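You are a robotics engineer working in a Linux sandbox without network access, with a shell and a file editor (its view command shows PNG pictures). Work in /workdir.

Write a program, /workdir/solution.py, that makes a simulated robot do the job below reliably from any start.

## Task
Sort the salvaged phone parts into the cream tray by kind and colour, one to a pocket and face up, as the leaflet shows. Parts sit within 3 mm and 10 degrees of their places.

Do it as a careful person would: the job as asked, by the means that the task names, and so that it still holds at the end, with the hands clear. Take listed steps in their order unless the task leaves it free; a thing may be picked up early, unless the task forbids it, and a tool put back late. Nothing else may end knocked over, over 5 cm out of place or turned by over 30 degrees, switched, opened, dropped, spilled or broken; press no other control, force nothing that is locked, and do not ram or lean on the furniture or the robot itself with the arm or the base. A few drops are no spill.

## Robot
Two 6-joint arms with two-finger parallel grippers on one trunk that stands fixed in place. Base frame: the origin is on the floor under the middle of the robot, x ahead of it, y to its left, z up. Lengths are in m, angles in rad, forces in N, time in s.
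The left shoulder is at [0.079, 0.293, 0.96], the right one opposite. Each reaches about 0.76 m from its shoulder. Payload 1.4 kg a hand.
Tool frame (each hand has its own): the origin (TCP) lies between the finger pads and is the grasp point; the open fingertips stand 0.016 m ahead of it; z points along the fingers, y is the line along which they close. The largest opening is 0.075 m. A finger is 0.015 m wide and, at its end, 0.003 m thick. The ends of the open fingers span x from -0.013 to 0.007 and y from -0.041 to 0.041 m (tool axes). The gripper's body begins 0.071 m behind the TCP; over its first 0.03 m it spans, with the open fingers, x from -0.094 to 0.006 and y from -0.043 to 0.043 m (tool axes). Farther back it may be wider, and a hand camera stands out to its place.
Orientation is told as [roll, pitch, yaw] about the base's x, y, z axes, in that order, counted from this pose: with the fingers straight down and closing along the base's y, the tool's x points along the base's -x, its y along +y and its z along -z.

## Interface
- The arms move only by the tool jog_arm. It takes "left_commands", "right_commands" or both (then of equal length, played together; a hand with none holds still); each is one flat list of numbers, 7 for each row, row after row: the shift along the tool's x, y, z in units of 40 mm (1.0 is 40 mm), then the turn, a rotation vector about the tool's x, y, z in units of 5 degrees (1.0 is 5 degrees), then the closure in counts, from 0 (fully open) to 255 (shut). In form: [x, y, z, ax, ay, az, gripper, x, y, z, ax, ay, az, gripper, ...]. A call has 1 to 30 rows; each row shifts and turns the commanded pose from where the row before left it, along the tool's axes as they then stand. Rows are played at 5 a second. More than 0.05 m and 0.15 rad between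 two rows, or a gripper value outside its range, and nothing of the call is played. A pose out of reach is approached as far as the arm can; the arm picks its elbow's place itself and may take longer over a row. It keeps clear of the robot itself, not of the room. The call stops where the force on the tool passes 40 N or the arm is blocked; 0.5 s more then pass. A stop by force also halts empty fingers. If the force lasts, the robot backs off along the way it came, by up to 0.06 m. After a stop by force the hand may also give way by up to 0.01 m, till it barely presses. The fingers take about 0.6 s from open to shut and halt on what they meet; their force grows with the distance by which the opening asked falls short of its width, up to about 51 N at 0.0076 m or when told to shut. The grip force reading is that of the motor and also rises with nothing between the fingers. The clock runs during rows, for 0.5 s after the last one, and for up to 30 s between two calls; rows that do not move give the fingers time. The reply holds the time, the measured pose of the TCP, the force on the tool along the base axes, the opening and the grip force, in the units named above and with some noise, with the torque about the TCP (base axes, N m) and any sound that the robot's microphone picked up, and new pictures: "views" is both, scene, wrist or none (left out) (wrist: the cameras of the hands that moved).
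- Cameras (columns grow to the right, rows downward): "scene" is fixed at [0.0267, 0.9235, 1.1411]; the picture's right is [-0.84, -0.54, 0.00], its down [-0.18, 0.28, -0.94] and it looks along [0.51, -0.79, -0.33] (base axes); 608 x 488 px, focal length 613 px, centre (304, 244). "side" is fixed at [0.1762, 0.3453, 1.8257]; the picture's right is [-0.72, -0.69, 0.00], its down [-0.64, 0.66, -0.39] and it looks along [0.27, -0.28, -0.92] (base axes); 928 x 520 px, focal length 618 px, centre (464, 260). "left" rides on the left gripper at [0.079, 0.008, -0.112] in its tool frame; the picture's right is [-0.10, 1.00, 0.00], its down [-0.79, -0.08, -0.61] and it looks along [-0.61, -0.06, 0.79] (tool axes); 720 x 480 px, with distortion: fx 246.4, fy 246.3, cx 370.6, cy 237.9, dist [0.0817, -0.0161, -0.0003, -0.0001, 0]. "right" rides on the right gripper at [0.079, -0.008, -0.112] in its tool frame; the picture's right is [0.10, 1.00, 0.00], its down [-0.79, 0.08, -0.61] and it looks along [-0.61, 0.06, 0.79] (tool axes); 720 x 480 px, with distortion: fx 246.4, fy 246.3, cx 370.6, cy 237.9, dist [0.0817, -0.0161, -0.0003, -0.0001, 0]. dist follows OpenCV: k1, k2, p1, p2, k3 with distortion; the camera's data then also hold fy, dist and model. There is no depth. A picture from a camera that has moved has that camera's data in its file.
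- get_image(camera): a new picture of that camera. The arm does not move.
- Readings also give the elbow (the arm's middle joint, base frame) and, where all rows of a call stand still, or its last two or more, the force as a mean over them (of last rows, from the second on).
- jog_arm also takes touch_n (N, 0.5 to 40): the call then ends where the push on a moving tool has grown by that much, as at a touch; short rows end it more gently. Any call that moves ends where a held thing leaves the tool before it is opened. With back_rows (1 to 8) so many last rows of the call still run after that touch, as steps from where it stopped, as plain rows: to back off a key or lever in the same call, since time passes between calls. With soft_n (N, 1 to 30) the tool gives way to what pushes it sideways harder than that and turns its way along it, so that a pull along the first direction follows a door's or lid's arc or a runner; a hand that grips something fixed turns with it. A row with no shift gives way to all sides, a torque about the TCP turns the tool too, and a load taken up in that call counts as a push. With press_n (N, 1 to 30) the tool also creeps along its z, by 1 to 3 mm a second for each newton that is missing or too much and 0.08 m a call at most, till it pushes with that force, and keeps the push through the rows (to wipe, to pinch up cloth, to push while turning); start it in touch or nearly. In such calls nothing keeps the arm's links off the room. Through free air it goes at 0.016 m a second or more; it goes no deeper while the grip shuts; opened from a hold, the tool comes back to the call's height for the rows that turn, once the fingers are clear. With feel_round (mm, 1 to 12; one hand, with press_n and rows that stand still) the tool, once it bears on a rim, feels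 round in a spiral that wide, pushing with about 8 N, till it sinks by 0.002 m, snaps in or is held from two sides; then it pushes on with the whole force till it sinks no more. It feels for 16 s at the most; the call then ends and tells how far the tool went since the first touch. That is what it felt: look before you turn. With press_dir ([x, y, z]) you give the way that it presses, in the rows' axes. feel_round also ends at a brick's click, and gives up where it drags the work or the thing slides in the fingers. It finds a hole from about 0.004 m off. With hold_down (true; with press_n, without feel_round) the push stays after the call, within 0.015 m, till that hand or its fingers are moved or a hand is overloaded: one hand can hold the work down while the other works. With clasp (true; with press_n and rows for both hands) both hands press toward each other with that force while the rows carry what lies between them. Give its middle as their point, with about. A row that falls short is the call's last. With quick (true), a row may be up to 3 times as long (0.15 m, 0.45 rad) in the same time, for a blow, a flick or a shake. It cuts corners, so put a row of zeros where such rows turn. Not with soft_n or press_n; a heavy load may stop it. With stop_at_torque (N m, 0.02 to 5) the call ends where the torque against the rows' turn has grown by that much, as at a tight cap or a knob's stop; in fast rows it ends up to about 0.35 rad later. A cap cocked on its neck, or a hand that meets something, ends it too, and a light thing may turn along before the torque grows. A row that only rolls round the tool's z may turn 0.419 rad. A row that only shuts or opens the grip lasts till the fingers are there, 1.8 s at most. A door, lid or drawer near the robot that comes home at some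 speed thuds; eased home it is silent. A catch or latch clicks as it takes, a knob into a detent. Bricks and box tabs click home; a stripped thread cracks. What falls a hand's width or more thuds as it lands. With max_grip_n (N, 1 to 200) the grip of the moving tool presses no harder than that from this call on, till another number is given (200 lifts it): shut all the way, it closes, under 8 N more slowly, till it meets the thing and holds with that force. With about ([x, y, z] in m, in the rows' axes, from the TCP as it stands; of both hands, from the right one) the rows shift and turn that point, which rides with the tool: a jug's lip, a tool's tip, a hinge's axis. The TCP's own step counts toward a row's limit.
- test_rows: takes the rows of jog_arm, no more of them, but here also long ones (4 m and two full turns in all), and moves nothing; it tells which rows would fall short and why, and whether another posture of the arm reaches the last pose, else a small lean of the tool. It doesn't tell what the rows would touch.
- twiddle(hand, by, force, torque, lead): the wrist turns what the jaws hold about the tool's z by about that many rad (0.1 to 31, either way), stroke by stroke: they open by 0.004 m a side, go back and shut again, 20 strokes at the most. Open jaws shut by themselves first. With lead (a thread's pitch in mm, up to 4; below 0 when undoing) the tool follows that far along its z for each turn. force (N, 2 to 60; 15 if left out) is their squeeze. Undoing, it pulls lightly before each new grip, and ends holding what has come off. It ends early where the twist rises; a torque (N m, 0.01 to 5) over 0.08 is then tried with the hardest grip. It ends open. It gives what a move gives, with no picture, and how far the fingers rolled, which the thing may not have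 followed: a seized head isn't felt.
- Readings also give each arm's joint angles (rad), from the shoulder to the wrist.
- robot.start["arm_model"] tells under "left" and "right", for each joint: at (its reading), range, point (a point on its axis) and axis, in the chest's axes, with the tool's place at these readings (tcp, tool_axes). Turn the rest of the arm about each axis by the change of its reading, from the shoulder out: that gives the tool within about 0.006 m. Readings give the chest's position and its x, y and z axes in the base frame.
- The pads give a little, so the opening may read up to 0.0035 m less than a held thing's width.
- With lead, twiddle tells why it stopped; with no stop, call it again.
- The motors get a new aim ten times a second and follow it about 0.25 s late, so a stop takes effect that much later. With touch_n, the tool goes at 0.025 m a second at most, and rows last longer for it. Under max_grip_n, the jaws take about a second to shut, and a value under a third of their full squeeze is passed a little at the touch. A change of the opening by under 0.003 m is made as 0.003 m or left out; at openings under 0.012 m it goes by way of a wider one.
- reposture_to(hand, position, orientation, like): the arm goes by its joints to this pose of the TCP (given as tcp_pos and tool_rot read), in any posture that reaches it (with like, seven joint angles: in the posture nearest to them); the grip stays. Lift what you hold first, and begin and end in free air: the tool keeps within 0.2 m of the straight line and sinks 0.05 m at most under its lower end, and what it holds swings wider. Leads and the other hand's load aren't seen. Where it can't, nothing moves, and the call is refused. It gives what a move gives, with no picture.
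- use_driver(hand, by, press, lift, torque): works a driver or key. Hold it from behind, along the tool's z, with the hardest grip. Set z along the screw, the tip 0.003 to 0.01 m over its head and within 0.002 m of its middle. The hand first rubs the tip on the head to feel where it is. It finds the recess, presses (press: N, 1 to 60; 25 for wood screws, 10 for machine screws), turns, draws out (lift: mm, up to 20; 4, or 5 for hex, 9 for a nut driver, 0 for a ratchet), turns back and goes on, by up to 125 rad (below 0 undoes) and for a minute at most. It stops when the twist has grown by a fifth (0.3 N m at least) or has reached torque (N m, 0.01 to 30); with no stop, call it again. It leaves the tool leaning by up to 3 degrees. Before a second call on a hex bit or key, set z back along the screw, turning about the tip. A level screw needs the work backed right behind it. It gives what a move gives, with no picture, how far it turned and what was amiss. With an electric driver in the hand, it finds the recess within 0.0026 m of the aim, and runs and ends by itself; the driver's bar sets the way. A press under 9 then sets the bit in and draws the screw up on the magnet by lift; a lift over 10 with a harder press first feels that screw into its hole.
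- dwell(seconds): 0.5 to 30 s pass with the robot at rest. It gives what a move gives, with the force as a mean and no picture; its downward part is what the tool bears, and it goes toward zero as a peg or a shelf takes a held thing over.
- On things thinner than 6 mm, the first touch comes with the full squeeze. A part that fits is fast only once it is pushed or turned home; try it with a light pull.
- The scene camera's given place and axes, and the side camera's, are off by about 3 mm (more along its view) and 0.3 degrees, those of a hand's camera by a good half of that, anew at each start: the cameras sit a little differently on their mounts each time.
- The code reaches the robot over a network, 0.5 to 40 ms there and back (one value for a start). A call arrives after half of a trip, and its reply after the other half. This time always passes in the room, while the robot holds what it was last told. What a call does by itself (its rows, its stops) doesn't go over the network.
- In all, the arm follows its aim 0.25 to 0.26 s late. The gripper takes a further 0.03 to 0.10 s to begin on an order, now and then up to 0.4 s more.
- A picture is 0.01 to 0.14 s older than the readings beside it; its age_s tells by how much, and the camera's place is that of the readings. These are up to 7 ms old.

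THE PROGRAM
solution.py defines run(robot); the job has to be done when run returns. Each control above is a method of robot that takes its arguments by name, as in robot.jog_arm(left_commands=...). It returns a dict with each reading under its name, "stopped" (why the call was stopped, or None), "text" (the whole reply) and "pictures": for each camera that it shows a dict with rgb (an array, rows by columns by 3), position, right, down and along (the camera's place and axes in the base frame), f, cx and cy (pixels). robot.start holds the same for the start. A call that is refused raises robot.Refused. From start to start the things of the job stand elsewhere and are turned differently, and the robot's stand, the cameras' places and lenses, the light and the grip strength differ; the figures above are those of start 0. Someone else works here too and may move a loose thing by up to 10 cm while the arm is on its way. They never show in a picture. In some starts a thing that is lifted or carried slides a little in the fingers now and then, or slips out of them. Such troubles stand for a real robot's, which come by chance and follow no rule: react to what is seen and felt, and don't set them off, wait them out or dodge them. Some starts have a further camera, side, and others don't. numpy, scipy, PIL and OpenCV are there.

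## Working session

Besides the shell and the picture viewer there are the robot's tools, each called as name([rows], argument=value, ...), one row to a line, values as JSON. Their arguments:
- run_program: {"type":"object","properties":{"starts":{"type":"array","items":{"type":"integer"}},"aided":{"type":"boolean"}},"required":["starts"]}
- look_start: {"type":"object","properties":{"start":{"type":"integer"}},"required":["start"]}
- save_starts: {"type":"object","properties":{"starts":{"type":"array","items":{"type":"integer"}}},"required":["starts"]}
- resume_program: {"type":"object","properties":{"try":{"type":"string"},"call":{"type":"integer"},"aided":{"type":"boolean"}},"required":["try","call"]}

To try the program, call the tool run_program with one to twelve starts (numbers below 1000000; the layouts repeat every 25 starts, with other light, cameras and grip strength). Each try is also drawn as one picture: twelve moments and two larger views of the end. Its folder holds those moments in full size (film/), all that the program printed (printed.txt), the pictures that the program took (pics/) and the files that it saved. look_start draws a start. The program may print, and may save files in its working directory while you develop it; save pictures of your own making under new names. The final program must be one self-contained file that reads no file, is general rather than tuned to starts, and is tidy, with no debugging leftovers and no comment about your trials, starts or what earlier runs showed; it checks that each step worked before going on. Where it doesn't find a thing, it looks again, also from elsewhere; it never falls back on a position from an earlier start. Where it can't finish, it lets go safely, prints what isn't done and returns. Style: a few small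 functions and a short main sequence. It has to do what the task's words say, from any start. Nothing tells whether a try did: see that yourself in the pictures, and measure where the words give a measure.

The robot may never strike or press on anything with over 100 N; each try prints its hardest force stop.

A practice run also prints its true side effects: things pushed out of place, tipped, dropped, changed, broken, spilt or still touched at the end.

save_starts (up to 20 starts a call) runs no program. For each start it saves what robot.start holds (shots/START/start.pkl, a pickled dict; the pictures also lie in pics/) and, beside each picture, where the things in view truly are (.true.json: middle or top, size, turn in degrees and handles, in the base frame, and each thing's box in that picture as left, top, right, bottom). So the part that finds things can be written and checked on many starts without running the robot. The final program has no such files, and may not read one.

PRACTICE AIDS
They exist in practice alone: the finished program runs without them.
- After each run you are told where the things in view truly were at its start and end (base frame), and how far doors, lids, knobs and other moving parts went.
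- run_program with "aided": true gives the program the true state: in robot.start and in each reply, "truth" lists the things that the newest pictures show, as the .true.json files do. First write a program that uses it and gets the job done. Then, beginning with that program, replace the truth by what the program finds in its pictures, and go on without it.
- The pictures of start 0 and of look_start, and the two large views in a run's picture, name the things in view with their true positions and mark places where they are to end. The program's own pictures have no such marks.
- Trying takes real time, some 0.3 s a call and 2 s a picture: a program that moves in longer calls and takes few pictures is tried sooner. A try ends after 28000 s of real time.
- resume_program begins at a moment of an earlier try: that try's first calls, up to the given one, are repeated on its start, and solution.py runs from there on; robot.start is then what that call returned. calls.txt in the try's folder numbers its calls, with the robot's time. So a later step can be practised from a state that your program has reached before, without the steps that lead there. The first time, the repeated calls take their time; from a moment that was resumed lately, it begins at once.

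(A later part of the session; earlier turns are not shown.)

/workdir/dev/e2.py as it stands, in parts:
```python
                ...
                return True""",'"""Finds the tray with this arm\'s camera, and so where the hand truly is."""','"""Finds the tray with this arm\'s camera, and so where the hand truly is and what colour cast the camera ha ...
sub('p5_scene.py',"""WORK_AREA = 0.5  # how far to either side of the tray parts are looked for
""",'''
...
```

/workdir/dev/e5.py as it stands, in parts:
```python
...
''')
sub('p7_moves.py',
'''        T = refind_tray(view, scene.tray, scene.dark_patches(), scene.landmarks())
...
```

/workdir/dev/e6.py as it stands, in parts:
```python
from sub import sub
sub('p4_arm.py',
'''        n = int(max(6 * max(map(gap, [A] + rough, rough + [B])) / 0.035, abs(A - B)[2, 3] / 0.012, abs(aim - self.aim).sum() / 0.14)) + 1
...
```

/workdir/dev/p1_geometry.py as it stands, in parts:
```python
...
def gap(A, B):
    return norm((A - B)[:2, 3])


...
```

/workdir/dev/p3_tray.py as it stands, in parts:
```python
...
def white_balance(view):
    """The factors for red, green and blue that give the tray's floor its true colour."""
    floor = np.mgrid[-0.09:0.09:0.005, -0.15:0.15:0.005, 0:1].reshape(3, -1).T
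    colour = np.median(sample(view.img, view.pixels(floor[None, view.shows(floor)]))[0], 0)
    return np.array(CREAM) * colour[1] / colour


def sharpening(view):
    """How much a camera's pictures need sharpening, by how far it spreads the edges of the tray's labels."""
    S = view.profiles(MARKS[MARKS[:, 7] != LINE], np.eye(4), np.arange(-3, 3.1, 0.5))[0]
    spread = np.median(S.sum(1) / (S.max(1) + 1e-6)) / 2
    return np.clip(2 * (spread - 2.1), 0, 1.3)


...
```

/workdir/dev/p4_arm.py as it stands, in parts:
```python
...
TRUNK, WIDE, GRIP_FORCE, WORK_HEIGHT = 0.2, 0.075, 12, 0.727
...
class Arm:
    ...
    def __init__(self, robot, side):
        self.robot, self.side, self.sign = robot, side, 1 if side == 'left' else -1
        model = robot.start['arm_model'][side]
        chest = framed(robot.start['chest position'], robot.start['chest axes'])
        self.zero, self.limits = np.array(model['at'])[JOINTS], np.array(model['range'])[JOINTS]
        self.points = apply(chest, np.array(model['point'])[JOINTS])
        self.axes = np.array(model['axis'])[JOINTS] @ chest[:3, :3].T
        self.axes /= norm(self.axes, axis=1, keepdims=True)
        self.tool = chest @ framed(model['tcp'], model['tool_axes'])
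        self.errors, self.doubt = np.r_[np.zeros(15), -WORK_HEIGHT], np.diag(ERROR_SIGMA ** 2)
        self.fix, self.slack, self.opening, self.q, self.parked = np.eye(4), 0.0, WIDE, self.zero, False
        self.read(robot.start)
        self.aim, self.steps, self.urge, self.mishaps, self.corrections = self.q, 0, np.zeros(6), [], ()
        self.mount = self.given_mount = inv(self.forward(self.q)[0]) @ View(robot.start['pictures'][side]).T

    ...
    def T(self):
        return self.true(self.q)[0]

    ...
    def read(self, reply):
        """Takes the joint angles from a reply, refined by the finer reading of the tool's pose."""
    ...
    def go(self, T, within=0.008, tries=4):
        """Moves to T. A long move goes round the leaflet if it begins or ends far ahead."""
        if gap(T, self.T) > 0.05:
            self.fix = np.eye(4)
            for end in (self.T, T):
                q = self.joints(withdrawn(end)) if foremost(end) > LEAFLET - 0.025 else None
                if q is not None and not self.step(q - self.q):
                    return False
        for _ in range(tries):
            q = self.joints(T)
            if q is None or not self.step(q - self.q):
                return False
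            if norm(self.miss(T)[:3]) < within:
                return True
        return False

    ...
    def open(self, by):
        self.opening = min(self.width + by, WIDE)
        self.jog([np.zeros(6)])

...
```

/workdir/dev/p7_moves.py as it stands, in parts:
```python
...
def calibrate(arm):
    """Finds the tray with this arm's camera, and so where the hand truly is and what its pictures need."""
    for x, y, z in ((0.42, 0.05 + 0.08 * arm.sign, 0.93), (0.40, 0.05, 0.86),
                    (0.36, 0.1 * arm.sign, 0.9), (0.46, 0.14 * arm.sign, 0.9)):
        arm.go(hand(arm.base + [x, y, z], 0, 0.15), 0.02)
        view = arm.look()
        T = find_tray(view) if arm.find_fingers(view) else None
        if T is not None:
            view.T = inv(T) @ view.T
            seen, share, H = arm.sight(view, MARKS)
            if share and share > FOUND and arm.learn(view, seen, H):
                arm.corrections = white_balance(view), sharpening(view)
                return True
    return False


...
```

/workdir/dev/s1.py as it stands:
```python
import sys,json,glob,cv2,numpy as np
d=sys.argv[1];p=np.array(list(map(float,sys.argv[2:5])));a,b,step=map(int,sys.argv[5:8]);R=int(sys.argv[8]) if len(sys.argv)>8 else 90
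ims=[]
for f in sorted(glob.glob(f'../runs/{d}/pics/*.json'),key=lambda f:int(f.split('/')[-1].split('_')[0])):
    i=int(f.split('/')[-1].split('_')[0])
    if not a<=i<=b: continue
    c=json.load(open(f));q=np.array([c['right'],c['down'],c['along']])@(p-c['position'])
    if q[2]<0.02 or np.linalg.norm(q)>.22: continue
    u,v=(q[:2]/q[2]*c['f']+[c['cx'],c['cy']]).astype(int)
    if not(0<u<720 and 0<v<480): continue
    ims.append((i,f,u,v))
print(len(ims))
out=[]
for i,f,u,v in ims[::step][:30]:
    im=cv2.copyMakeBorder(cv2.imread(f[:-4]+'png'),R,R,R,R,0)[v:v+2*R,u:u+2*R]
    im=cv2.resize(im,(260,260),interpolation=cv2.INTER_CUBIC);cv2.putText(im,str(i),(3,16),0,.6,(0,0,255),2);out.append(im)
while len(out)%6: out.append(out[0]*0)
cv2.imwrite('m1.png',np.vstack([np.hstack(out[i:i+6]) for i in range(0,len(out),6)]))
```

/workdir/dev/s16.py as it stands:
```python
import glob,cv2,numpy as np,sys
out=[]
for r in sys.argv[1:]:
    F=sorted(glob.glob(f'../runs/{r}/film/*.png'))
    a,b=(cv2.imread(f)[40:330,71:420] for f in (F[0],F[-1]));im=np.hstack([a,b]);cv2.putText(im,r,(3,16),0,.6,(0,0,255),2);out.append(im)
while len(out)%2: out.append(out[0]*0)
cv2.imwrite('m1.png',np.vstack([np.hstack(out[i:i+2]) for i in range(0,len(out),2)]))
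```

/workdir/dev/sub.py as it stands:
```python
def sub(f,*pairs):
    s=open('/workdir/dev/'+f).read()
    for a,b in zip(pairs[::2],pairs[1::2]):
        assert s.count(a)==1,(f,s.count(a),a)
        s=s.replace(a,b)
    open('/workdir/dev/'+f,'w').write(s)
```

run_program(starts=[187,188,189,190,191,192,193,194,195,196,204,229])

```text
start 187: the program ran to its end; ended at 1373 s after 753 calls; force stops 0; side effects: none; picture: runs/054_start187/film.png
truly, at the start (base frame, m): charge port board middle [0.454, -0.273, 0.732], turned 77.0 degrees; charge port board middle [0.519, -0.275, 0.732], turned -108.0 degrees; charge port board middle [0.485, 0.446, 0.732], turned 99.0 degrees; charge port board middle [0.547, 0.444, 0.732], turned 99.0 degrees; charge port board middle [0.486, 0.354, 0.732], turned -86.0 degrees; charge port board middle [0.362, 0.45, 0.732], turned -98.0 degrees; dual sim holder middle [0.393, -0.179, 0.731], turned -93.0 degrees; dual sim holder middle [0.46, -0.181, 0.731], turned 90.0 degrees; dual sim holder middle [0.392, -0.273, 0.731], turned 86.0 degrees; dual sim holder middle [0.303, 0.452, 0.731], turned -113.0 degrees; dual sim holder middle [0.523, -0.182, 0.731], turned -102.0 degrees; dual sim holder middle [0.542, 0.352, 0.731], turned 73.0 degrees; camera bezel middle [0.275, -0.178, 0.731], turned -109.0 degrees; camera module middle [0.209, 0.06, 0.724], turned -116.0 degrees; camera bezel middle [0.268, -0.27, 0.731], turned -79.0 degrees; camera module middle [0.541, -0.146, 0.727], turned 117.0 degrees
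truly, at the end (base frame, m): charge port board middle [0.477, 0.21, 0.729], turned -90.0 degrees; charge port board middle [0.517, 0.21, 0.729], turned -91.0 degrees; charge port board middle [0.477, 0.109, 0.729], turned -90.0 degrees; charge port board middle [0.517, 0.11, 0.729], turned -90.0 degrees; charge port board middle [0.516, 0.01, 0.729], turned -88.0 degrees; charge port board middle [0.477, 0.009, 0.729], turned -91.0 degrees; dual sim holder middle [0.422, 0.045, 0.728], turned -90.0 degrees; dual sim holder middle [0.422, -0.015, 0.728], turned -90.0 degrees; dual sim holder middle [0.387, 0.046, 0.728], turned -89.0 degrees; dual sim holder middle [0.388, -0.014, 0.728], turned -91.0 degrees; dual sim holder middle [0.352, 0.045, 0.728], turned -89.0 degrees; dual sim holder middle [0.352, -0.014, 0.728], turned -91.0 degrees; camera bezel middle [0.361, 0.153, 0.728], turned 0.0 degrees; camera module middle [0.411, 0.207, 0.731], turned 0.0 degrees; camera bezel middle [0.361, 0.107, 0.728], turned 89.0 degrees; camera module middle [0.361, 0.245, 0.731], turned 180.0 degrees
All parts are in their pockets.

start 188: the program ran to its end; ended at 1281 s after 707 calls; force stops 0; side effects: none; picture: runs/054_start188/film.png
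truly, at the start (base frame, m): charge port board middle [0.564, -0.317, 0.732], turned 67.0 degrees; charge port board middle [0.628, -0.331, 0.732], turned -118.0 degrees; charge port board middle [0.563, 0.415, 0.732], turned 105.0 degrees; charge port board middle [0.625, 0.42, 0.732], turned 106.0 degrees; charge port board middle [0.575, 0.324, 0.732], turned -79.0 degrees; charge port board middle [0.44, 0.405, 0.732], turned -91.0 degrees; dual sim holder middle [0.521, -0.214, 0.731], turned -103.0 degrees; dual sim holder middle [0.587, -0.228, 0.731], turned 79.0 degrees; dual sim holder middle [0.504, -0.306, 0.731], turned 76.0 degrees; dual sim holder middle [0.382, 0.4, 0.731], turned -106.0 degrees; dual sim holder middle [0.649, -0.24, 0.731], turned -112.0 degrees; dual sim holder middle [0.63, 0.329, 0.731], turned 79.0 degrees; camera bezel middle [0.406, -0.191, 0.731], turned -120.0 degrees; camera module middle [0.505, 0.271, 0.727], turned -65.0 degrees; camera bezel middle [0.383, -0.28, 0.731], turned -89.0 degrees; camera module middle [0.553, -0.287, 0.727], turned 147.0 degrees
truly, at the end (base frame, m): charge port board middle [0.616, 0.16, 0.729], turned -90.0 degrees; charge port board middle [0.578, 0.16, 0.729], turned -90.0 degrees; charge port board middle [0.616, 0.06, 0.729], turned -90.0 degrees; charge port board middle [0.577, 0.059, 0.729], turned -91.0 degrees; charge port board middle [0.615, -0.04, 0.729], turned -90.0 degrees; charge port board middle [0.576, -0.041, 0.729], turned -89.0 degrees; dual sim holder middle [0.522, -0.005, 0.728], turned -88.0 degrees; dual sim holder middle [0.522, -0.064, 0.728], turned -93.0 degrees; dual sim holder middle [0.486, -0.006, 0.728], turned -91.0 degrees; dual sim holder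 middle [0.487, -0.064, 0.728], turned -89.0 degrees; dual sim holder middle [0.452, -0.005, 0.728], turned -90.0 degrees; dual sim holder middle [0.452, -0.065, 0.728], turned -89.0 degrees; camera bezel middle [0.461, 0.102, 0.728], turned 2.0 degrees; camera module middle [0.512, 0.194, 0.731], turned -91.0 degrees; camera bezel middle [0.461, 0.057, 0.728], turned -90.0 degrees; camera module middle [0.461, 0.156, 0.731], turned -87.0 degrees
Trouble with a black board: the hand did not settle.
All parts are in their pockets.

start 189: the program ran to its end; ended at 1388 s after 751 calls; force stops 0; side effects: none; picture: runs/054_start189/film.png
truly, at the start (base frame, m): charge port board middle [0.519, -0.326, 0.732], turned 77.0 degrees; charge port board middle [0.583, -0.329, 0.732], turned -108.0 degrees; charge port board middle [0.571, 0.369, 0.732], turned 102.0 degrees; charge port board middle [0.634, 0.371, 0.732], turned 103.0 degrees; charge port board middle [0.579, 0.278, 0.732], turned -82.0 degrees; charge port board middle [0.449, 0.365, 0.732], turned -94.0 degrees; dual sim holder middle [0.459, -0.232, 0.731], turned -93.0 degrees; dual sim holder middle [0.526, -0.234, 0.731], turned 89.0 degrees; dual sim holder middle [0.457, -0.329, 0.736], turned 85.0 degrees; dual sim holder middle [0.39, 0.363, 0.731], turned -109.0 degrees; dual sim holder middle [0.589, -0.236, 0.731], turned -102.0 degrees; dual sim holder middle [0.635, 0.279, 0.731], turned 77.0 degrees; camera bezel middle [0.341, -0.229, 0.731], turned -110.0 degrees; camera module middle [0.354, 0.321, 0.727], turned 96.0 degrees; camera bezel middle [0.333, -0.321, 0.731], turned -80.0 degrees; camera module middle [0.448, -0.342, 0.731], turned -13.0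 degrees
truly, at the end (base frame, m): charge port board middle [0.566, 0.11, 0.729], turned -89.0 degrees; charge port board middle [0.527, 0.11, 0.729], turned -91.0 degrees; charge port board middle [0.566, 0.01, 0.729], turned -90.0 degrees; charge port board middle [0.527, 0.009, 0.729], turned -91.0 degrees; charge port board middle [0.567, -0.09, 0.729], turned -89.0 degrees; charge port board middle [0.527, -0.091, 0.729], turned -92.0 degrees; dual sim holder middle [0.472, -0.055, 0.728], turned -89.0 degrees; dual sim holder middle [0.472, -0.114, 0.728], turned -90.0 degrees; dual sim holder middle [0.437, -0.055, 0.728], turned -90.0 degrees; dual sim holder middle [0.438, -0.114, 0.728], turned -90.0 degrees; dual sim holder middle [0.401, -0.055, 0.728], turned -90.0 degrees; dual sim holder middle [0.402, -0.115, 0.728], turned -88.0 degrees; camera bezel middle [0.411, 0.054, 0.728], turned 90.0 degrees; camera module middle [0.463, 0.107, 0.731], turned 90.0 degrees; camera bezel middle [0.412, 0.006, 0.728], turned -93.0 degrees; camera module middle [0.41, 0.107, 0.731], turned -1.0 degrees
Trouble with a green board: it is not there.
Trouble with a module: the fingers missed it.
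All parts are in their pockets.

start 190: the program ran to its end; ended at 1215 s after 688 calls; force stops 0; side effects: none; picture: runs/054_start190/film.png
truly, at the start (base frame, m): charge port board middle [0.49, -0.277, 0.732], turned 79.0 degrees; charge port board middle [0.555, -0.276, 0.732], turned -105.0 degrees; charge port board middle [0.559, 0.463, 0.732], turned 101.0 degrees; charge port board middle [0.622, 0.464, 0.732], turned 102.0 degrees; charge port board middle [0.565, 0.371, 0.732], turned -83.0 degrees; charge port board middle [0.437, 0.461, 0.732], turned -95.0 degrees; dual sim holder middle [0.426, -0.186, 0.731], turned -91.0 degrees; dual sim holder middle [0.493, -0.185, 0.731], turned 92.0 degrees; dual sim holder middle [0.429, -0.279, 0.731], turned 88.0 degrees; dual sim holder middle [0.378, 0.46, 0.731], turned -110.0 degrees; dual sim holder middle [0.556, -0.183, 0.731], turned -100.0 degrees; dual sim holder middle [0.621, 0.372, 0.731], turned 75.0 degrees; camera bezel middle [0.308, -0.189, 0.731], turned -107.0 degrees; camera module middle [0.313, 0.117, 0.724], turned 73.0 degrees; camera bezel middle [0.305, -0.281, 0.731], turned -77.0 degrees; camera module middle [0.53, -0.181, 0.734], turned 49.0 degrees
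truly, at the end (base frame, m): charge port board middle [0.527, 0.21, 0.729], turned -90.0 degrees; charge port board middle [0.567, 0.21, 0.729], turned -91.0 degrees; charge port board middle [0.567, 0.11, 0.729], turned -92.0 degrees; charge port board middle [0.526, 0.109, 0.729], turned -89.0 degrees; charge port board middle [0.566, 0.01, 0.729], turned -89.0 degrees; charge port board middle [0.527, 0.01, 0.729], turned -90.0 degrees; dual sim holder middle [0.472, -0.013, 0.728], turned -90.0 degrees; dual sim holder middle [0.472, 0.045, 0.728], turned -89.0 degrees; dual sim holder middle [0.437, 0.045, 0.728], turned -89.0 degrees; dual sim holder middle [0.437, -0.014, 0.728], turned -89.0 degrees; dual sim holder middle [0.402, 0.045, 0.728], turned -90.0 degrees; dual sim holder middle [0.402, -0.015, 0.728], turned -89.0 degrees; camera bezel middle [0.412, 0.152, 0.728], turned -91.0 degrees; camera module middle [0.461, 0.207, 0.731], turned 89.0 degrees; camera bezel middle [0.412, 0.107, 0.728], turned 89.0 degrees; camera module middle [0.411, 0.206, 0.731], turned 90.0 degrees
Trouble with a yellow holder: it is not there.
All parts are in their pockets.

start 191: the program ran to its end; ended at 1301 s after 712 calls; force stops 0; side effects: none; picture: runs/054_start191/film.png
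truly, at the start (base frame, m): charge port board middle [0.535, -0.32, 0.732], turned 78.0 degrees; charge port board middle [0.6, -0.321, 0.732], turned -107.0 degrees; charge port board middle [0.513, 0.418, 0.732], turned 98.0 degrees; charge port board middle [0.576, 0.415, 0.732], turned 98.0 degrees; charge port board middle [0.513, 0.326, 0.732], turned -87.0 degrees; charge port board middle [0.39, 0.423, 0.732], turned -99.0 degrees; dual sim holder middle [0.473, -0.228, 0.731], turned -92.0 degrees; dual sim holder middle [0.54, -0.228, 0.731], turned 91.0 degrees; dual sim holder middle [0.474, -0.321, 0.731], turned 87.0 degrees; dual sim holder middle [0.332, 0.426, 0.731], turned -114.0 degrees; dual sim holder middle [0.603, -0.228, 0.731], turned -101.0 degrees; dual sim holder middle [0.569, 0.323, 0.731], turned 72.0 degrees; camera bezel middle [0.355, -0.228, 0.731], turned -108.0 degrees; camera module middle [0.472, 0.468, 0.727], turned -55.0 degrees; camera bezel middle [0.35, -0.32, 0.731], turned -78.0 degrees; camera module middle [0.357, -0.191, 0.727], turned -137.0 degrees
truly, at the end (base frame, m): charge port board middle [0.566, 0.16, 0.729], turned -90.0 degrees; charge port board middle [0.527, 0.159, 0.729], turned -91.0 degrees; charge port board middle [0.527, 0.06, 0.729], turned -91.0 degrees; charge port board middle [0.566, 0.06, 0.729], turned -92.0 degrees; charge port board middle [0.566, -0.04, 0.729], turned -89.0 degrees; charge port board middle [0.527, -0.04, 0.729], turned -92.0 degrees; dual sim holder middle [0.472, -0.005, 0.728], turned -89.0 degrees; dual sim holder middle [0.473, -0.064, 0.728], turned -90.0 degrees; dual sim holder middle [0.438, -0.005, 0.728], turned -89.0 degrees; dual sim holder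 middle [0.437, -0.064, 0.728], turned -88.0 degrees; dual sim holder middle [0.402, -0.005, 0.728], turned -90.0 degrees; dual sim holder middle [0.403, -0.064, 0.728], turned -89.0 degrees; camera bezel middle [0.412, 0.102, 0.728], turned 1.0 degrees; camera module middle [0.411, 0.196, 0.731], turned -90.0 degrees; camera bezel middle [0.412, 0.057, 0.728], turned -93.0 degrees; camera module middle [0.41, 0.157, 0.731], turned -90.0 degrees
Trouble with a blue board: its place has been taken.
Trouble with a blue board: it is not there.
Trouble with a blue board: it is not where it was put.
Trouble with a module: it is in its pocket after all.
All parts are in their pockets.

start 192: the program ran to its end; ended at 1185 s after 683 calls; force stops 0; side effects: none; picture: runs/054_start192/film.png
truly, at the start (base frame, m): charge port board middle [0.558, -0.448, 0.732], turned 71.0 degrees; charge port board middle [0.623, -0.457, 0.732], turned -114.0 degrees; charge port board middle [0.513, 0.323, 0.732], turned 98.0 degrees; charge port board middle [0.575, 0.319, 0.732], turned 98.0 degrees; charge port board middle [0.512, 0.231, 0.732], turned -87.0 degrees; charge port board middle [0.39, 0.329, 0.732], turned -99.0 degrees; dual sim holder middle [0.508, -0.348, 0.731], turned -99.0 degrees; dual sim holder middle [0.575, -0.357, 0.731], turned 83.0 degrees; dual sim holder middle [0.497, -0.441, 0.731], turned 80.0 degrees; dual sim holder middle [0.332, 0.332, 0.731], turned -114.0 degrees; dual sim holder middle [0.637, -0.365, 0.731], turned -108.0 degrees; dual sim holder middle [0.568, 0.228, 0.731], turned 72.0 degrees; camera bezel middle [0.391, -0.333, 0.731], turned -116.0 degrees; camera module middle [0.499, 0.271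, 0.727], turned 68.0 degrees; camera bezel middle [0.375, -0.424, 0.731], turned -85.0 degrees; camera module middle [0.436, -0.363, 0.727], turned 79.0 degrees
truly, at the end (base frame, m): charge port board middle [0.566, 0.059, 0.729], turned -90.0 degrees; charge port board middle [0.527, 0.06, 0.729], turned -91.0 degrees; charge port board middle [0.526, -0.04, 0.729], turned -90.0 degrees; charge port board middle [0.566, -0.04, 0.729], turned -90.0 degrees; charge port board middle [0.566, -0.14, 0.729], turned -90.0 degrees; charge port board middle [0.527, -0.14, 0.729], turned -89.0 degrees; dual sim holder middle [0.472, -0.106, 0.728], turned -92.0 degrees; dual sim holder middle [0.472, -0.165, 0.728], turned -90.0 degrees; dual sim holder middle [0.437, -0.105, 0.728], turned -89.0 degrees; dual sim holder middle [0.437, -0.165, 0.728], turned -91.0 degrees; dual sim holder middle [0.402, -0.105, 0.728], turned -91.0 degrees; dual sim holder middle [0.401, -0.165, 0.728], turned -89.0 degrees; camera bezel middle [0.411, 0.003, 0.728], turned -90.0 degrees; camera module middle [0.462, 0.057, 0.731], turned 91.0 degrees; camera bezel middle [0.411, -0.043, 0.728], turned -89.0 degrees; camera module middle [0.41, 0.057, 0.731], turned 3.0 degrees
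Trouble with a module: it slipped.
All parts are in their pockets.

start 193: the program ran to its end; ended at 1522 s after 826 calls; force stops 0; side effects: none; picture: runs/054_start193/film.png
truly, at the start (base frame, m): charge port board middle [0.571, -0.329, 0.732], turned 72.0 degrees; charge port board middle [0.636, -0.336, 0.732], turned -112.0 degrees; charge port board middle [0.469, 0.411, 0.732], turned 101.0 degrees; charge port board middle [0.532, 0.411, 0.732], turned 101.0 degrees; charge port board middle [0.474, 0.319, 0.732], turned -84.0 degrees; charge port board middle [0.346, 0.41, 0.732], turned -96.0 degrees; dual sim holder middle [0.519, -0.23, 0.731], turned -98.0 degrees; dual sim holder middle [0.586, -0.238, 0.731], turned 85.0 degrees; dual sim holder middle [0.51, -0.324, 0.731], turned 81.0 degrees; dual sim holder middle [0.288, 0.41, 0.731], turned -111.0 degrees; dual sim holder middle [0.648, -0.244, 0.731], turned -107.0 degrees; dual sim holder middle [0.53, 0.319, 0.731], turned 75.0 degrees; camera bezel middle [0.401, -0.219, 0.731], turned -114.0 degrees; camera module middle [0.302, 0.492, 0.724], turned 69.0 degrees; camera bezel middle [0.387, -0.31, 0.731], turned -84.0 degrees; camera module middle [0.579, -0.244, 0.736], turned 61.0 degrees
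truly, at the end (base frame, m): charge port board middle [0.519, 0.161, 0.729], turned -90.0 degrees; charge port board middle [0.48, 0.162, 0.729], turned -91.0 degrees; charge port board middle [0.479, 0.063, 0.729], turned -89.0 degrees; charge port board middle [0.518, 0.061, 0.729], turned -90.0 degrees; charge port board middle [0.516, -0.038, 0.729], turned -90.0 degrees; charge port board middle [0.479, -0.039, 0.729], turned -95.0 degrees; dual sim holder middle [0.423, -0.002, 0.728], turned -93.0 degrees; dual sim holder middle [0.422, -0.061, 0.728], turned -90.0 degrees; dual sim holder middle [0.388, -0.002, 0.728], turned -92.0 degrees; dual sim holder middle [0.387, -0.061, 0.728], turned -90.0 degrees; dual sim holder middle [0.353, -0.061, 0.728], turned -93.0 degrees; dual sim holder middle [0.353, -0.002, 0.728], turned -90.0 degrees; camera bezel middle [0.413, 0.059, 0.728], turned -2.0 degrees; camera module middle [0.364, 0.198, 0.731], turned -2.0 degrees; camera bezel middle [0.362, 0.061, 0.728], turned 1.0 degrees; camera module middle [0.364, 0.16, 0.731], turned -90.0 degrees
Trouble with a blue board: it did not get there.
Trouble with a blue board: the fingers missed it.
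Trouble with a blue board: the fingers missed it.
Trouble with a green board: it did not get there.
Trouble with a black board: the hand did not settle.
All parts are in their pockets.

start 194: the program ran to its end; ended at 2767 s after 1240 calls; force stops 0; side effects: none; picture: runs/054_start194/film.png
truly, at the start (base frame, m): charge port board middle [0.508, -0.239, 0.732], turned 84.0 degrees; charge port board middle [0.572, -0.233, 0.732], turned -101.0 degrees; charge port board middle [0.488, 0.465, 0.732], turned 96.0 degrees; charge port board middle [0.55, 0.46, 0.732], turned 96.0 degrees; charge port board middle [0.484, 0.373, 0.732], turned -89.0 degrees; charge port board middle [0.365, 0.475, 0.732], turned -101.0 degrees; dual sim holder middle [0.436, -0.153, 0.731], turned -86.0 degrees; dual sim holder middle [0.503, -0.147, 0.731], turned 96.0 degrees; dual sim holder middle [0.446, -0.247, 0.731], turned 93.0 degrees; dual sim holder middle [0.307, 0.48, 0.731], turned -116.0 degrees; dual sim holder middle [0.565, -0.141, 0.731], turned -95.0 degrees; dual sim holder middle [0.54, 0.368, 0.731], turned 70.0 degrees; camera bezel middle [0.319, -0.165, 0.731], turned -102.0 degrees; camera module middle [0.598, 0.161, 0.724], turned -61.0 degrees; camera bezel middle [0.323, -0.257, 0.731], turned -72.0 degrees; camera module middle [0.322, -0.122, 0.727], turned -106.0 degrees
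truly, at the end (base frame, m): charge port board middle [0.516, 0.21, 0.729], turned -89.0 degrees; charge port board middle [0.477, 0.209, 0.729], turned -91.0 degrees; charge port board middle [0.49, 0.102, 0.732], turned -100.0 degrees; charge port board middle [0.517, 0.109, 0.729], turned -90.0 degrees; charge port board middle [0.516, 0.01, 0.729], turned -90.0 degrees; charge port board middle [0.477, 0.009, 0.729], turned -90.0 degrees; dual sim holder middle [0.422, 0.044, 0.728], turned -89.0 degrees; dual sim holder middle [0.423, -0.015, 0.728], turned -91.0 degrees; dual sim holder middle [0.387, 0.044, 0.728], turned -92.0 degrees; dual sim holder middle [0.387, -0.015, 0.728], turned -90.0 degrees; dual sim holder middle [0.353, 0.045, 0.728], turned -88.0 degrees; dual sim holder middle [0.352, -0.015, 0.728], turned -89.0 degrees; camera bezel middle [0.361, 0.152, 0.728], turned -90.0 degrees; camera module middle [0.362, 0.244, 0.731], turned 179.0 degrees; camera bezel middle [0.361, 0.107, 0.728], turned -88.0 degrees; camera module middle [0.362, 0.207, 0.731], turned -90.0 degrees
Trouble with a green board: it slipped.
Trouble with a green board: it did not get there.
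Trouble with a green board: it did not get there.
Trouble with a bezel: it is in its pocket after all.
Trouble with a bezel: it did not get there.
Not done: no green board in its pocket.

start 195: the program ran to its end; ended at 1369 s after 756 calls; force stops 0; side effects: none; picture: runs/054_start195/film.png
truly, at the start (base frame, m): charge port board middle [0.545, -0.327, 0.732], turned 80.0 degrees; charge port board middle [0.609, -0.325, 0.732], turned -104.0 degrees; charge port board middle [0.569, 0.36, 0.732], turned 94.0 degrees; charge port board middle [0.631, 0.353, 0.732], turned 94.0 degrees; charge port board middle [0.562, 0.269, 0.732], turned -91.0 degrees; charge port board middle [0.446, 0.374, 0.732], turned -103.0 degrees; dual sim holder middle [0.478, -0.237, 0.731], turned -90.0 degrees; dual sim holder middle [0.546, -0.235, 0.731], turned 93.0 degrees; dual sim holder middle [0.483, -0.33, 0.731], turned 90.0 degrees; dual sim holder middle [0.388, 0.381, 0.731], turned -118.0 degrees; dual sim holder middle [0.608, -0.232, 0.731], turned -99.0 degrees; dual sim holder middle [0.618, 0.262, 0.731], turned 68.0 degrees; camera bezel middle [0.36, -0.242, 0.731], turned -106.0 degrees; camera module middle [0.428, 0.399, 0.727], turned 157.0 degrees; camera bezel middle [0.359, -0.334, 0.731], turned -76.0 degrees; camera module middle [0.498, -0.442, 0.724], turned 66.0 degrees
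truly, at the end (base frame, m): charge port board middle [0.577, 0.11, 0.729], turned -91.0 degrees; charge port board middle [0.616, 0.11, 0.729], turned -90.0 degrees; charge port board middle [0.578, 0.009, 0.729], turned -90.0 degrees; charge port board middle [0.615, 0.01, 0.729], turned -90.0 degrees; charge port board middle [0.616, -0.09, 0.729], turned -88.0 degrees; charge port board middle [0.577, -0.091, 0.729], turned -89.0 degrees; dual sim holder middle [0.522, -0.115, 0.728], turned -89.0 degrees; dual sim holder middle [0.522, -0.056, 0.728], turned -90.0 degrees; dual sim holder middle [0.487, -0.056, 0.728], turned -91.0 degrees; dual sim holder middle [0.486, -0.114, 0.728], turned -90.0 degrees; dual sim holder middle [0.451, -0.055, 0.728], turned -90.0 degrees; dual sim holder middle [0.452, -0.114, 0.728], turned -89.0 degrees; camera bezel middle [0.46, 0.053, 0.728], turned -90.0 degrees; camera module middle [0.461, 0.144, 0.731], turned 90.0 degrees; camera bezel middle [0.461, 0.006, 0.728], turned -91.0 degrees; camera module middle [0.461, 0.107, 0.731], turned 179.0 degrees
Trouble with a yellow holder: it is in its pocket after all.
All parts are in their pockets.

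start 196: the program ran to its end; ended at 1292 s after 747 calls; force stops 0; side effects: none; picture: runs/054_start196/film.png
truly, at the start (base frame, m): charge port board middle [0.514, -0.317, 0.732], turned 72.0 degrees; charge port board middle [0.578, -0.324, 0.732], turned -113.0 degrees; charge port board middle [0.508, 0.399, 0.732], turned 94.0 degrees; charge port board middle [0.57, 0.392, 0.732], turned 95.0 degrees; charge port board middle [0.502, 0.308, 0.732], turned -90.0 degrees; charge port board middle [0.386, 0.412, 0.732], turned -102.0 degrees; dual sim holder middle [0.461, -0.218, 0.731], turned -98.0 degrees; dual sim holder middle [0.528, -0.226, 0.731], turned 85.0 degrees; dual sim holder middle [0.452, -0.312, 0.731], turned 81.0 degrees; dual sim holder middle [0.327, 0.419, 0.731], turned -117.0 degrees; dual sim holder middle [0.59, -0.232, 0.731], turned -107.0 degrees; dual sim holder middle [0.558, 0.301, 0.731], turned 69.0 degrees; camera bezel middle [0.344, -0.207, 0.731], turned -114.0 degrees; camera module middle [0.332, 0.146, 0.724], turned -164.0 degrees; camera bezel middle [0.329, -0.297, 0.731], turned -84.0 degrees; camera module middle [0.523, -0.347, 0.727], turned 41.0 degrees
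truly, at the end (base frame, m): charge port board middle [0.566, 0.16, 0.729], turned -89.0 degrees; charge port board middle [0.527, 0.16, 0.729], turned -90.0 degrees; charge port board middle [0.527, 0.06, 0.729], turned -90.0 degrees; charge port board middle [0.566, 0.059, 0.729], turned -90.0 degrees; charge port board middle [0.566, -0.041, 0.729], turned -91.0 degrees; charge port board middle [0.528, -0.04, 0.729], turned -89.0 degrees; dual sim holder middle [0.473, -0.005, 0.728], turned -88.0 degrees; dual sim holder middle [0.472, -0.064, 0.728], turned -89.0 degrees; dual sim holder middle [0.437, -0.006, 0.728], turned -90.0 degrees; dual sim holder middle [0.437, -0.065, 0.728], turned -89.0 degrees; dual sim holder middle [0.402, -0.005, 0.728], turned -89.0 degrees; dual sim holder middle [0.403, -0.064, 0.728], turned -90.0 degrees; camera bezel middle [0.412, 0.102, 0.728], turned 91.0 degrees; camera module middle [0.462, 0.195, 0.731], turned -180.0 degrees; camera bezel middle [0.411, 0.057, 0.728], turned 0.0 degrees; camera module middle [0.411, 0.157, 0.731], turned 89.0 degrees
Trouble with a yellow holder: it is not there.
All parts are in their pockets.

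start 204: the program ran to its end; ended at 2040 s after 1041 calls; force stops 1, the hardest at 40 N; side effects: none; picture: runs/054_start204/film.png
truly, at the start (base frame, m): charge port board middle [0.492, -0.302, 0.732], turned 78.0 degrees; charge port board middle [0.557, -0.303, 0.732], turned -107.0 degrees; charge port board middle [0.545, 0.417, 0.732], turned 102.0 degrees; charge port board middle [0.608, 0.419, 0.732], turned 103.0 degrees; charge port board middle [0.553, 0.326, 0.732], turned -82.0 degrees; charge port board middle [0.422, 0.412, 0.732], turned -94.0 degrees; dual sim holder middle [0.43, -0.21, 0.731], turned -92.0 degrees; dual sim holder middle [0.497, -0.21, 0.731], turned 91.0 degrees; dual sim holder middle [0.43, -0.303, 0.731], turned 87.0 degrees; dual sim holder middle [0.364, 0.41, 0.731], turned -109.0 degrees; dual sim holder middle [0.56, -0.21, 0.731], turned -101.0 degrees; dual sim holder middle [0.609, 0.327, 0.731], turned 77.0 degrees; camera bezel middle [0.312, -0.21, 0.731], turned -108.0 degrees; camera module middle [0.259, 0.433, 0.724], turned 19.0 degrees; camera bezel middle [0.307, -0.301, 0.731], turned -78.0 degrees; camera module middle [0.715, -0.222, 0.724], turned 130.0 degrees
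truly, at the end (base frame, m): charge port board middle [0.527, 0.162, 0.729], turned -89.0 degrees; charge port board middle [0.566, 0.16, 0.729], turned -89.0 degrees; charge port board middle [0.566, 0.061, 0.729], turned -90.0 degrees; charge port board middle [0.526, 0.061, 0.729], turned -89.0 degrees; charge port board middle [0.565, -0.039, 0.729], turned -90.0 degrees; charge port board middle [0.526, -0.039, 0.729], turned -92.0 degrees; dual sim holder middle [0.47, -0.062, 0.728], turned -90.0 degrees; dual sim holder middle [0.471, -0.003, 0.728], turned -92.0 degrees; dual sim holder middle [0.436, -0.003, 0.728], turned -89.0 degrees; dual sim holder middle [0.436, -0.063, 0.728], turned -91.0 degrees; dual sim holder middle [0.401, -0.003, 0.728], turned -91.0 degrees; dual sim holder middle [0.401, -0.062, 0.728], turned -90.0 degrees; camera bezel middle [0.411, 0.104, 0.728], turned 0.0 degrees; camera module middle [0.41, 0.197, 0.731], turned 177.0 degrees; camera bezel middle [0.41, 0.059, 0.728], turned -92.0 degrees; camera module middle [0.41, 0.158, 0.731], turned 91.0 degrees
Trouble with a yellow holder: it did not get there.
Trouble with a yellow holder: the fingers missed it.
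Trouble with a yellow holder: it slipped.
Trouble with a yellow holder: the fingers missed it.
Trouble with a module: it did not get there.
Trouble with a module: the hand did not settle.
Trouble with a module: the fingers missed it.
Trouble with a module: the fingers missed it.
Trouble with a module: the hand did not settle.
All parts are in their pockets.

start 229: the program ran to its end; ended at 85 s after 39 calls; force stops 0; side effects: none; picture: runs/054_start229/film.png
truly, at the start (base frame, m): charge port board middle [0.492, -0.302, 0.732], turned 78.0 degrees; charge port board middle [0.557, -0.303, 0.732], turned -107.0 degrees; charge port board middle [0.545, 0.417, 0.732], turned 102.0 degrees; charge port board middle [0.608, 0.419, 0.732], turned 103.0 degrees; charge port board middle [0.553, 0.326, 0.732], turned -82.0 degrees; charge port board middle [0.422, 0.412, 0.732], turned -94.0 degrees; dual sim holder middle [0.43, -0.21, 0.731], turned -92.0 degrees; dual sim holder middle [0.497, -0.21, 0.731], turned 91.0 degrees; dual sim holder middle [0.43, -0.303, 0.731], turned 87.0 degrees; dual sim holder middle [0.364, 0.41, 0.731], turned -109.0 degrees; dual sim holder middle [0.56, -0.21, 0.731], turned -101.0 degrees; dual sim holder middle [0.609, 0.327, 0.731], turned 77.0 degrees; camera bezel middle [0.312, -0.21, 0.731], turned -108.0 degrees; camera module middle [0.259, 0.433, 0.724], turned 19.0 degrees; camera bezel middle [0.307, -0.301, 0.731], turned -78.0 degrees; camera module middle [0.715, -0.222, 0.724], turned 130.0 degrees
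truly, at the end (base frame, m): charge port board middle [0.492, -0.302, 0.732], turned 78.0 degrees; charge port board middle [0.557, -0.303, 0.732], turned -107.0 degrees; charge port board middle [0.545, 0.417, 0.732], turned 102.0 degrees; charge port board middle [0.608, 0.419, 0.732], turned 103.0 degrees; charge port board middle [0.553, 0.326, 0.732], turned -82.0 degrees; charge port board middle [0.422, 0.412, 0.732], turned -94.0 degrees; dual sim holder middle [0.43, -0.21, 0.731], turned -92.0 degrees; dual sim holder middle [0.497, -0.21, 0.731], turned 91.0 degrees; dual sim holder middle [0.43, -0.303, 0.731], turned 87.0 degrees; dual sim holder middle [0.364, 0.41, 0.731], turned -109.0 degrees; dual sim holder middle [0.56, -0.21, 0.731], turned -101.0 degrees; dual sim holder middle [0.609, 0.327, 0.731], turned 77.0 degrees; camera bezel middle [0.312, -0.21, 0.731], turned -108.0 degrees; camera module middle [0.259, 0.433, 0.724], turned 19.0 degrees; camera bezel middle [0.307, -0.301, 0.731], turned -78.0 degrees; camera module middle [0.715, -0.222, 0.724], turned 130.0 degrees
Not done: the tray was not found, so no part was sorted.
```

```bash
cd /workdir/dev; cat ../runs/054_start229/calls.txt | tr '\n' ';'; ls ../runs/054_start229/pics | tr '\n' ' '; python - <<'E'
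import glob,cv2,numpy as np
F=sorted(glob.glob('../runs/054_start229/pics/*.png'),key=lambda f:int(f.split('/')[-1].split('_')[0]))
F=[f for f in F if 'right' in f]
out=[]
for f in F[:6]:
    im=cv2.imread(f);cv2.putText(im,f.split('/')[-1],(3,16),0,.6,(0,0,255),2);out.append(im)
while len(out)%2: out.append(out[0]*0)
cv2.imwrite('m2.png',np.vstack([np.hstack(out[i:i+2]) for i in range(0,len(out),2)]))
E
python s16.py 054_start204 054_start194
```

```text
1 4.2 s jog_arm;2 7.0 s jog_arm;3 10.7 s jog_arm;4 17.2 s jog_arm;5 18.6 s jog_arm;6 23.3 s jog_arm;7 23.3 s get_image;8 27.2 s jog_arm;9 27.2 s get_image;10 30.2 s jog_arm;11 30.2 s get_image;12 32.0 s jog_arm;13 32.0 s get_image;14 34.7 s jog_arm;15 34.7 s get_image;16 36.5 s jog_arm;17 36.5 s get_image;18 38.3 s jog_arm;19 38.3 s get_image;20 41.1 s jog_arm;21 41.1 s get_image;22 43.9 s jog_arm;23 43.9 s get_image;24 46.8 s jog_arm;25 46.8 s get_image;26 48.6 s jog_arm;27 48.6 s get_image;28 50.5 s jog_arm;29 50.5 s get_image;30 80.8 s jog_arm;31 81.5 s jog_arm;32 81.5 s get_image;33 82.5 s jog_arm;34 82.5 s get_image;35 83.4 s jog_arm;36 83.4 s get_image;37 84.4 s jog_arm;38 84.4 s get_image;39 85.3 s jog_arm;000_left.json 000_left.png 000_right.json 000_right.png 000_scene.json 000_scene.png 000_side.json 000_side.png 010_left.json 010_left.png 012_left.json 012_left.png 015_left.json 015_left.png 017_left.json 017_left.png 019_left.json 019_left.png 022_left.json 022_left.png 024_left.json 024_left.png 026_left.json 026_left.png 029_left.json 029_left.png 031_left.json 031_left.png 033_left.json 033_left.png 036_left.json 036_left.png 040_right.json 040_right.png 042_right.json 042_right.png 044_right.json 044_right.png 046_right.json 046_right.png 
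```

View /workdir/dev/m2.png

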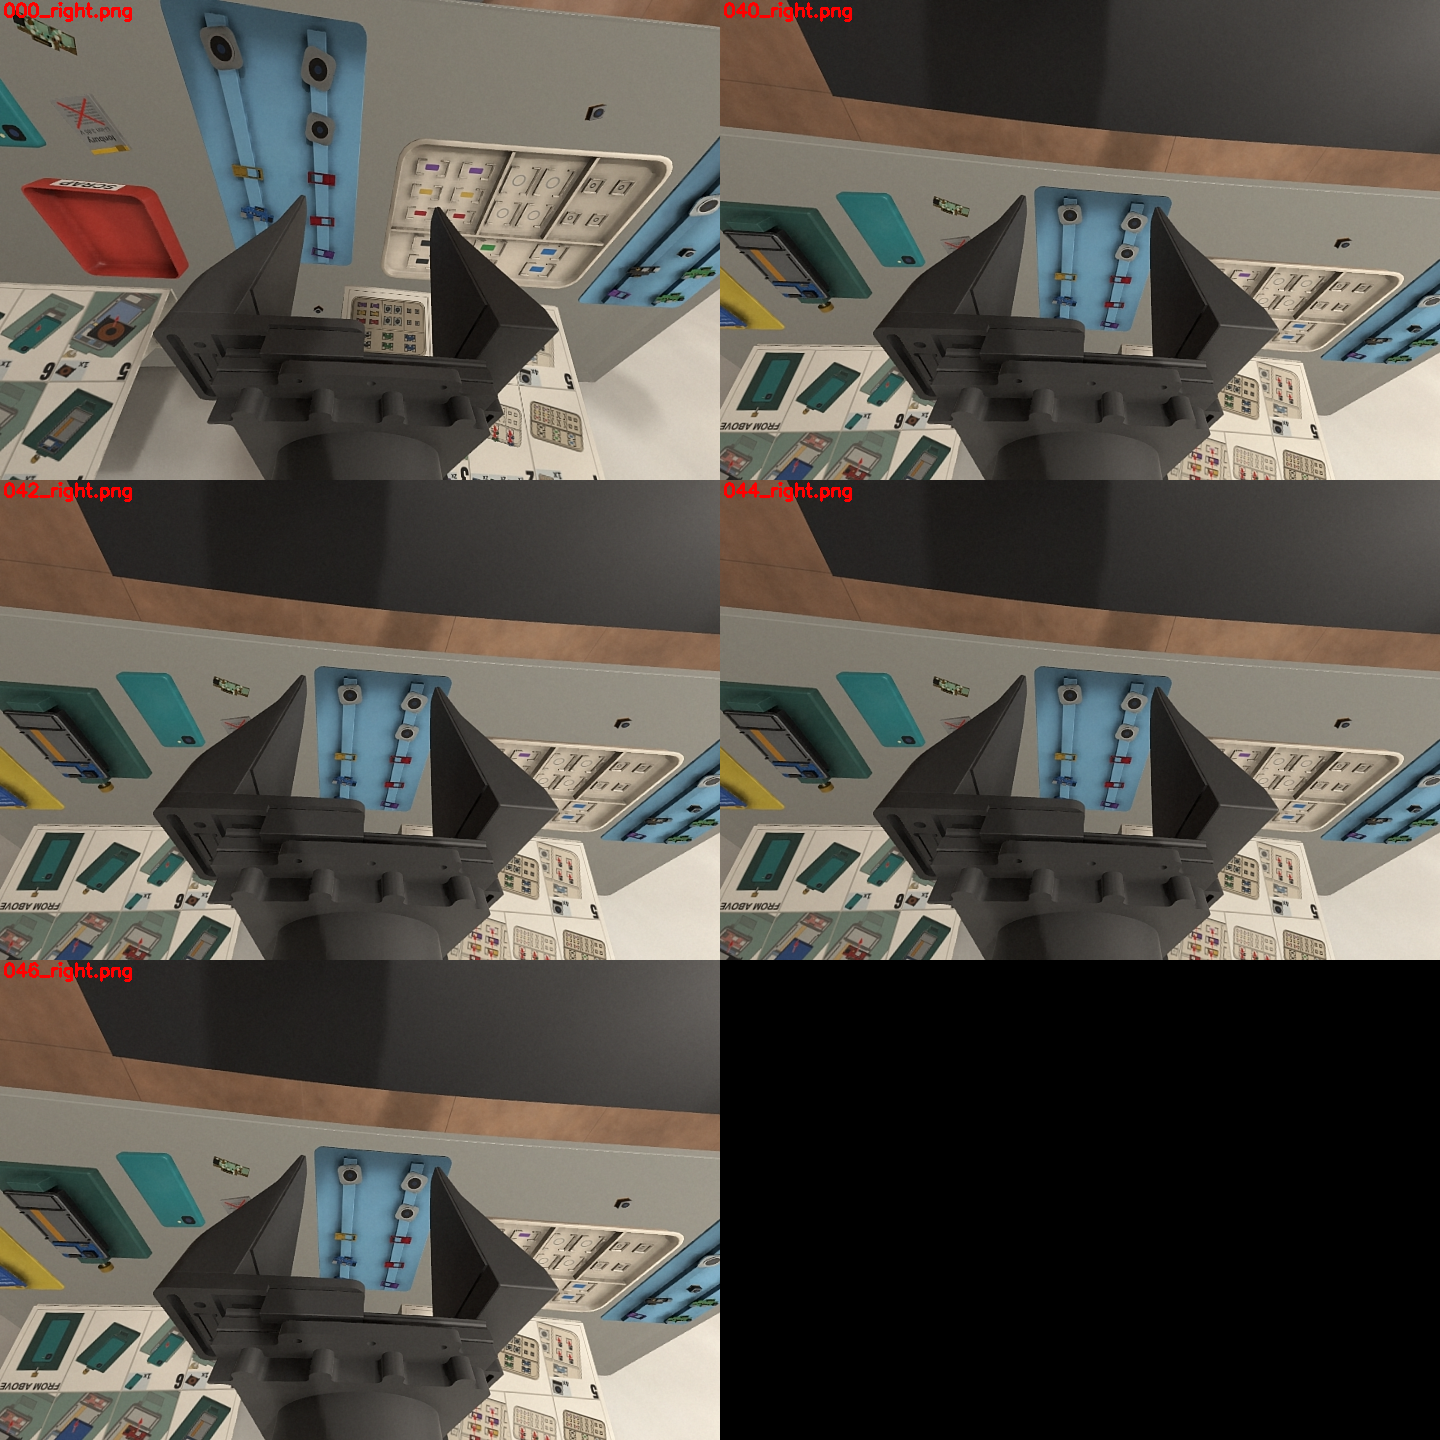

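View /workdir/dev/m1.png

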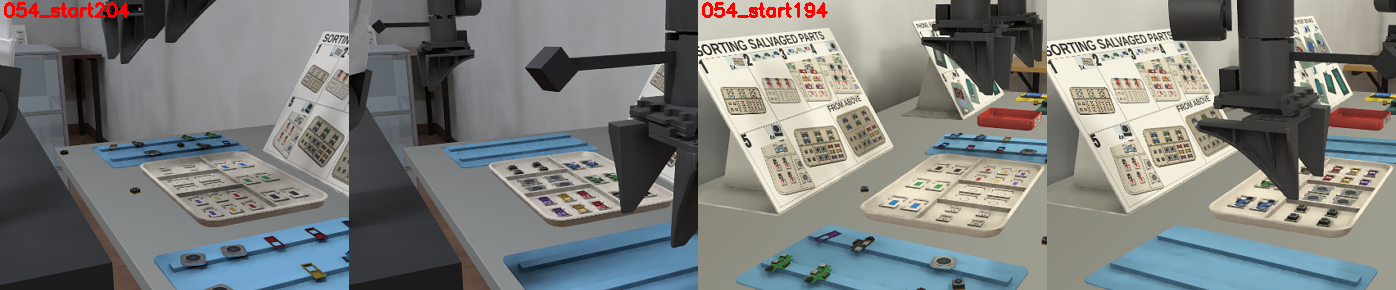

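```bash
cd /workdir/dev; python - <<'E'
from sub import sub
sub('p4_arm.py',
'''        """Moves to T. A long move goes round the leaflet if it begins or ends far ahead."""
        if gap(T, self.T) > 0.05:
            self.fix = np.eye(4)
            for end in (self.T, T):
''',
'''        """Moves to T. Once the tray's place is known, a long move from or to a pose far ahead avoids the leaflet."""
        if gap(T, self.T) > 0.05:
            self.fix = np.eye(4)
            for end in (self.T, T) if self.calibrated else ():
''',
'''        self.fix, self.slack, self.opening, self.q, self.parked = np.eye(4), 0.0, WIDE, self.zero, False
''',
'''        self.fix, self.slack, self.opening, self.q = np.eye(4), 0.0, WIDE, self.zero
        self.parked = self.calibrated = False
''')
sub('p5_scene.py','''                arm.corrections = white_balance(view), sharpening(view)
''','''                arm.corrections, arm.calibrated = (white_balance(view), sharpening(view)), True
''') if 'arm.corrections = ' in open('p5_scene.py').read() else sub('p7_moves.py','''                arm.corrections = white_balance(view), sharpening(view)
''','''                arm.corrections, arm.calibrated = (white_balance(view), sharpening(view)), True
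''')
E
grep -n calibrated p*.py; python s1.py 054_start194 0.49 0.102 0.732 150 1400 4 60
```

```text
p4_arm.py:58:        self.parked = self.calibrated = False
p4_arm.py:183:            for end in (self.T, T) if self.calibrated else ():
p7_moves.py:74:                arm.corrections, arm.calibrated = (white_balance(view), sharpening(view)), True
50
```

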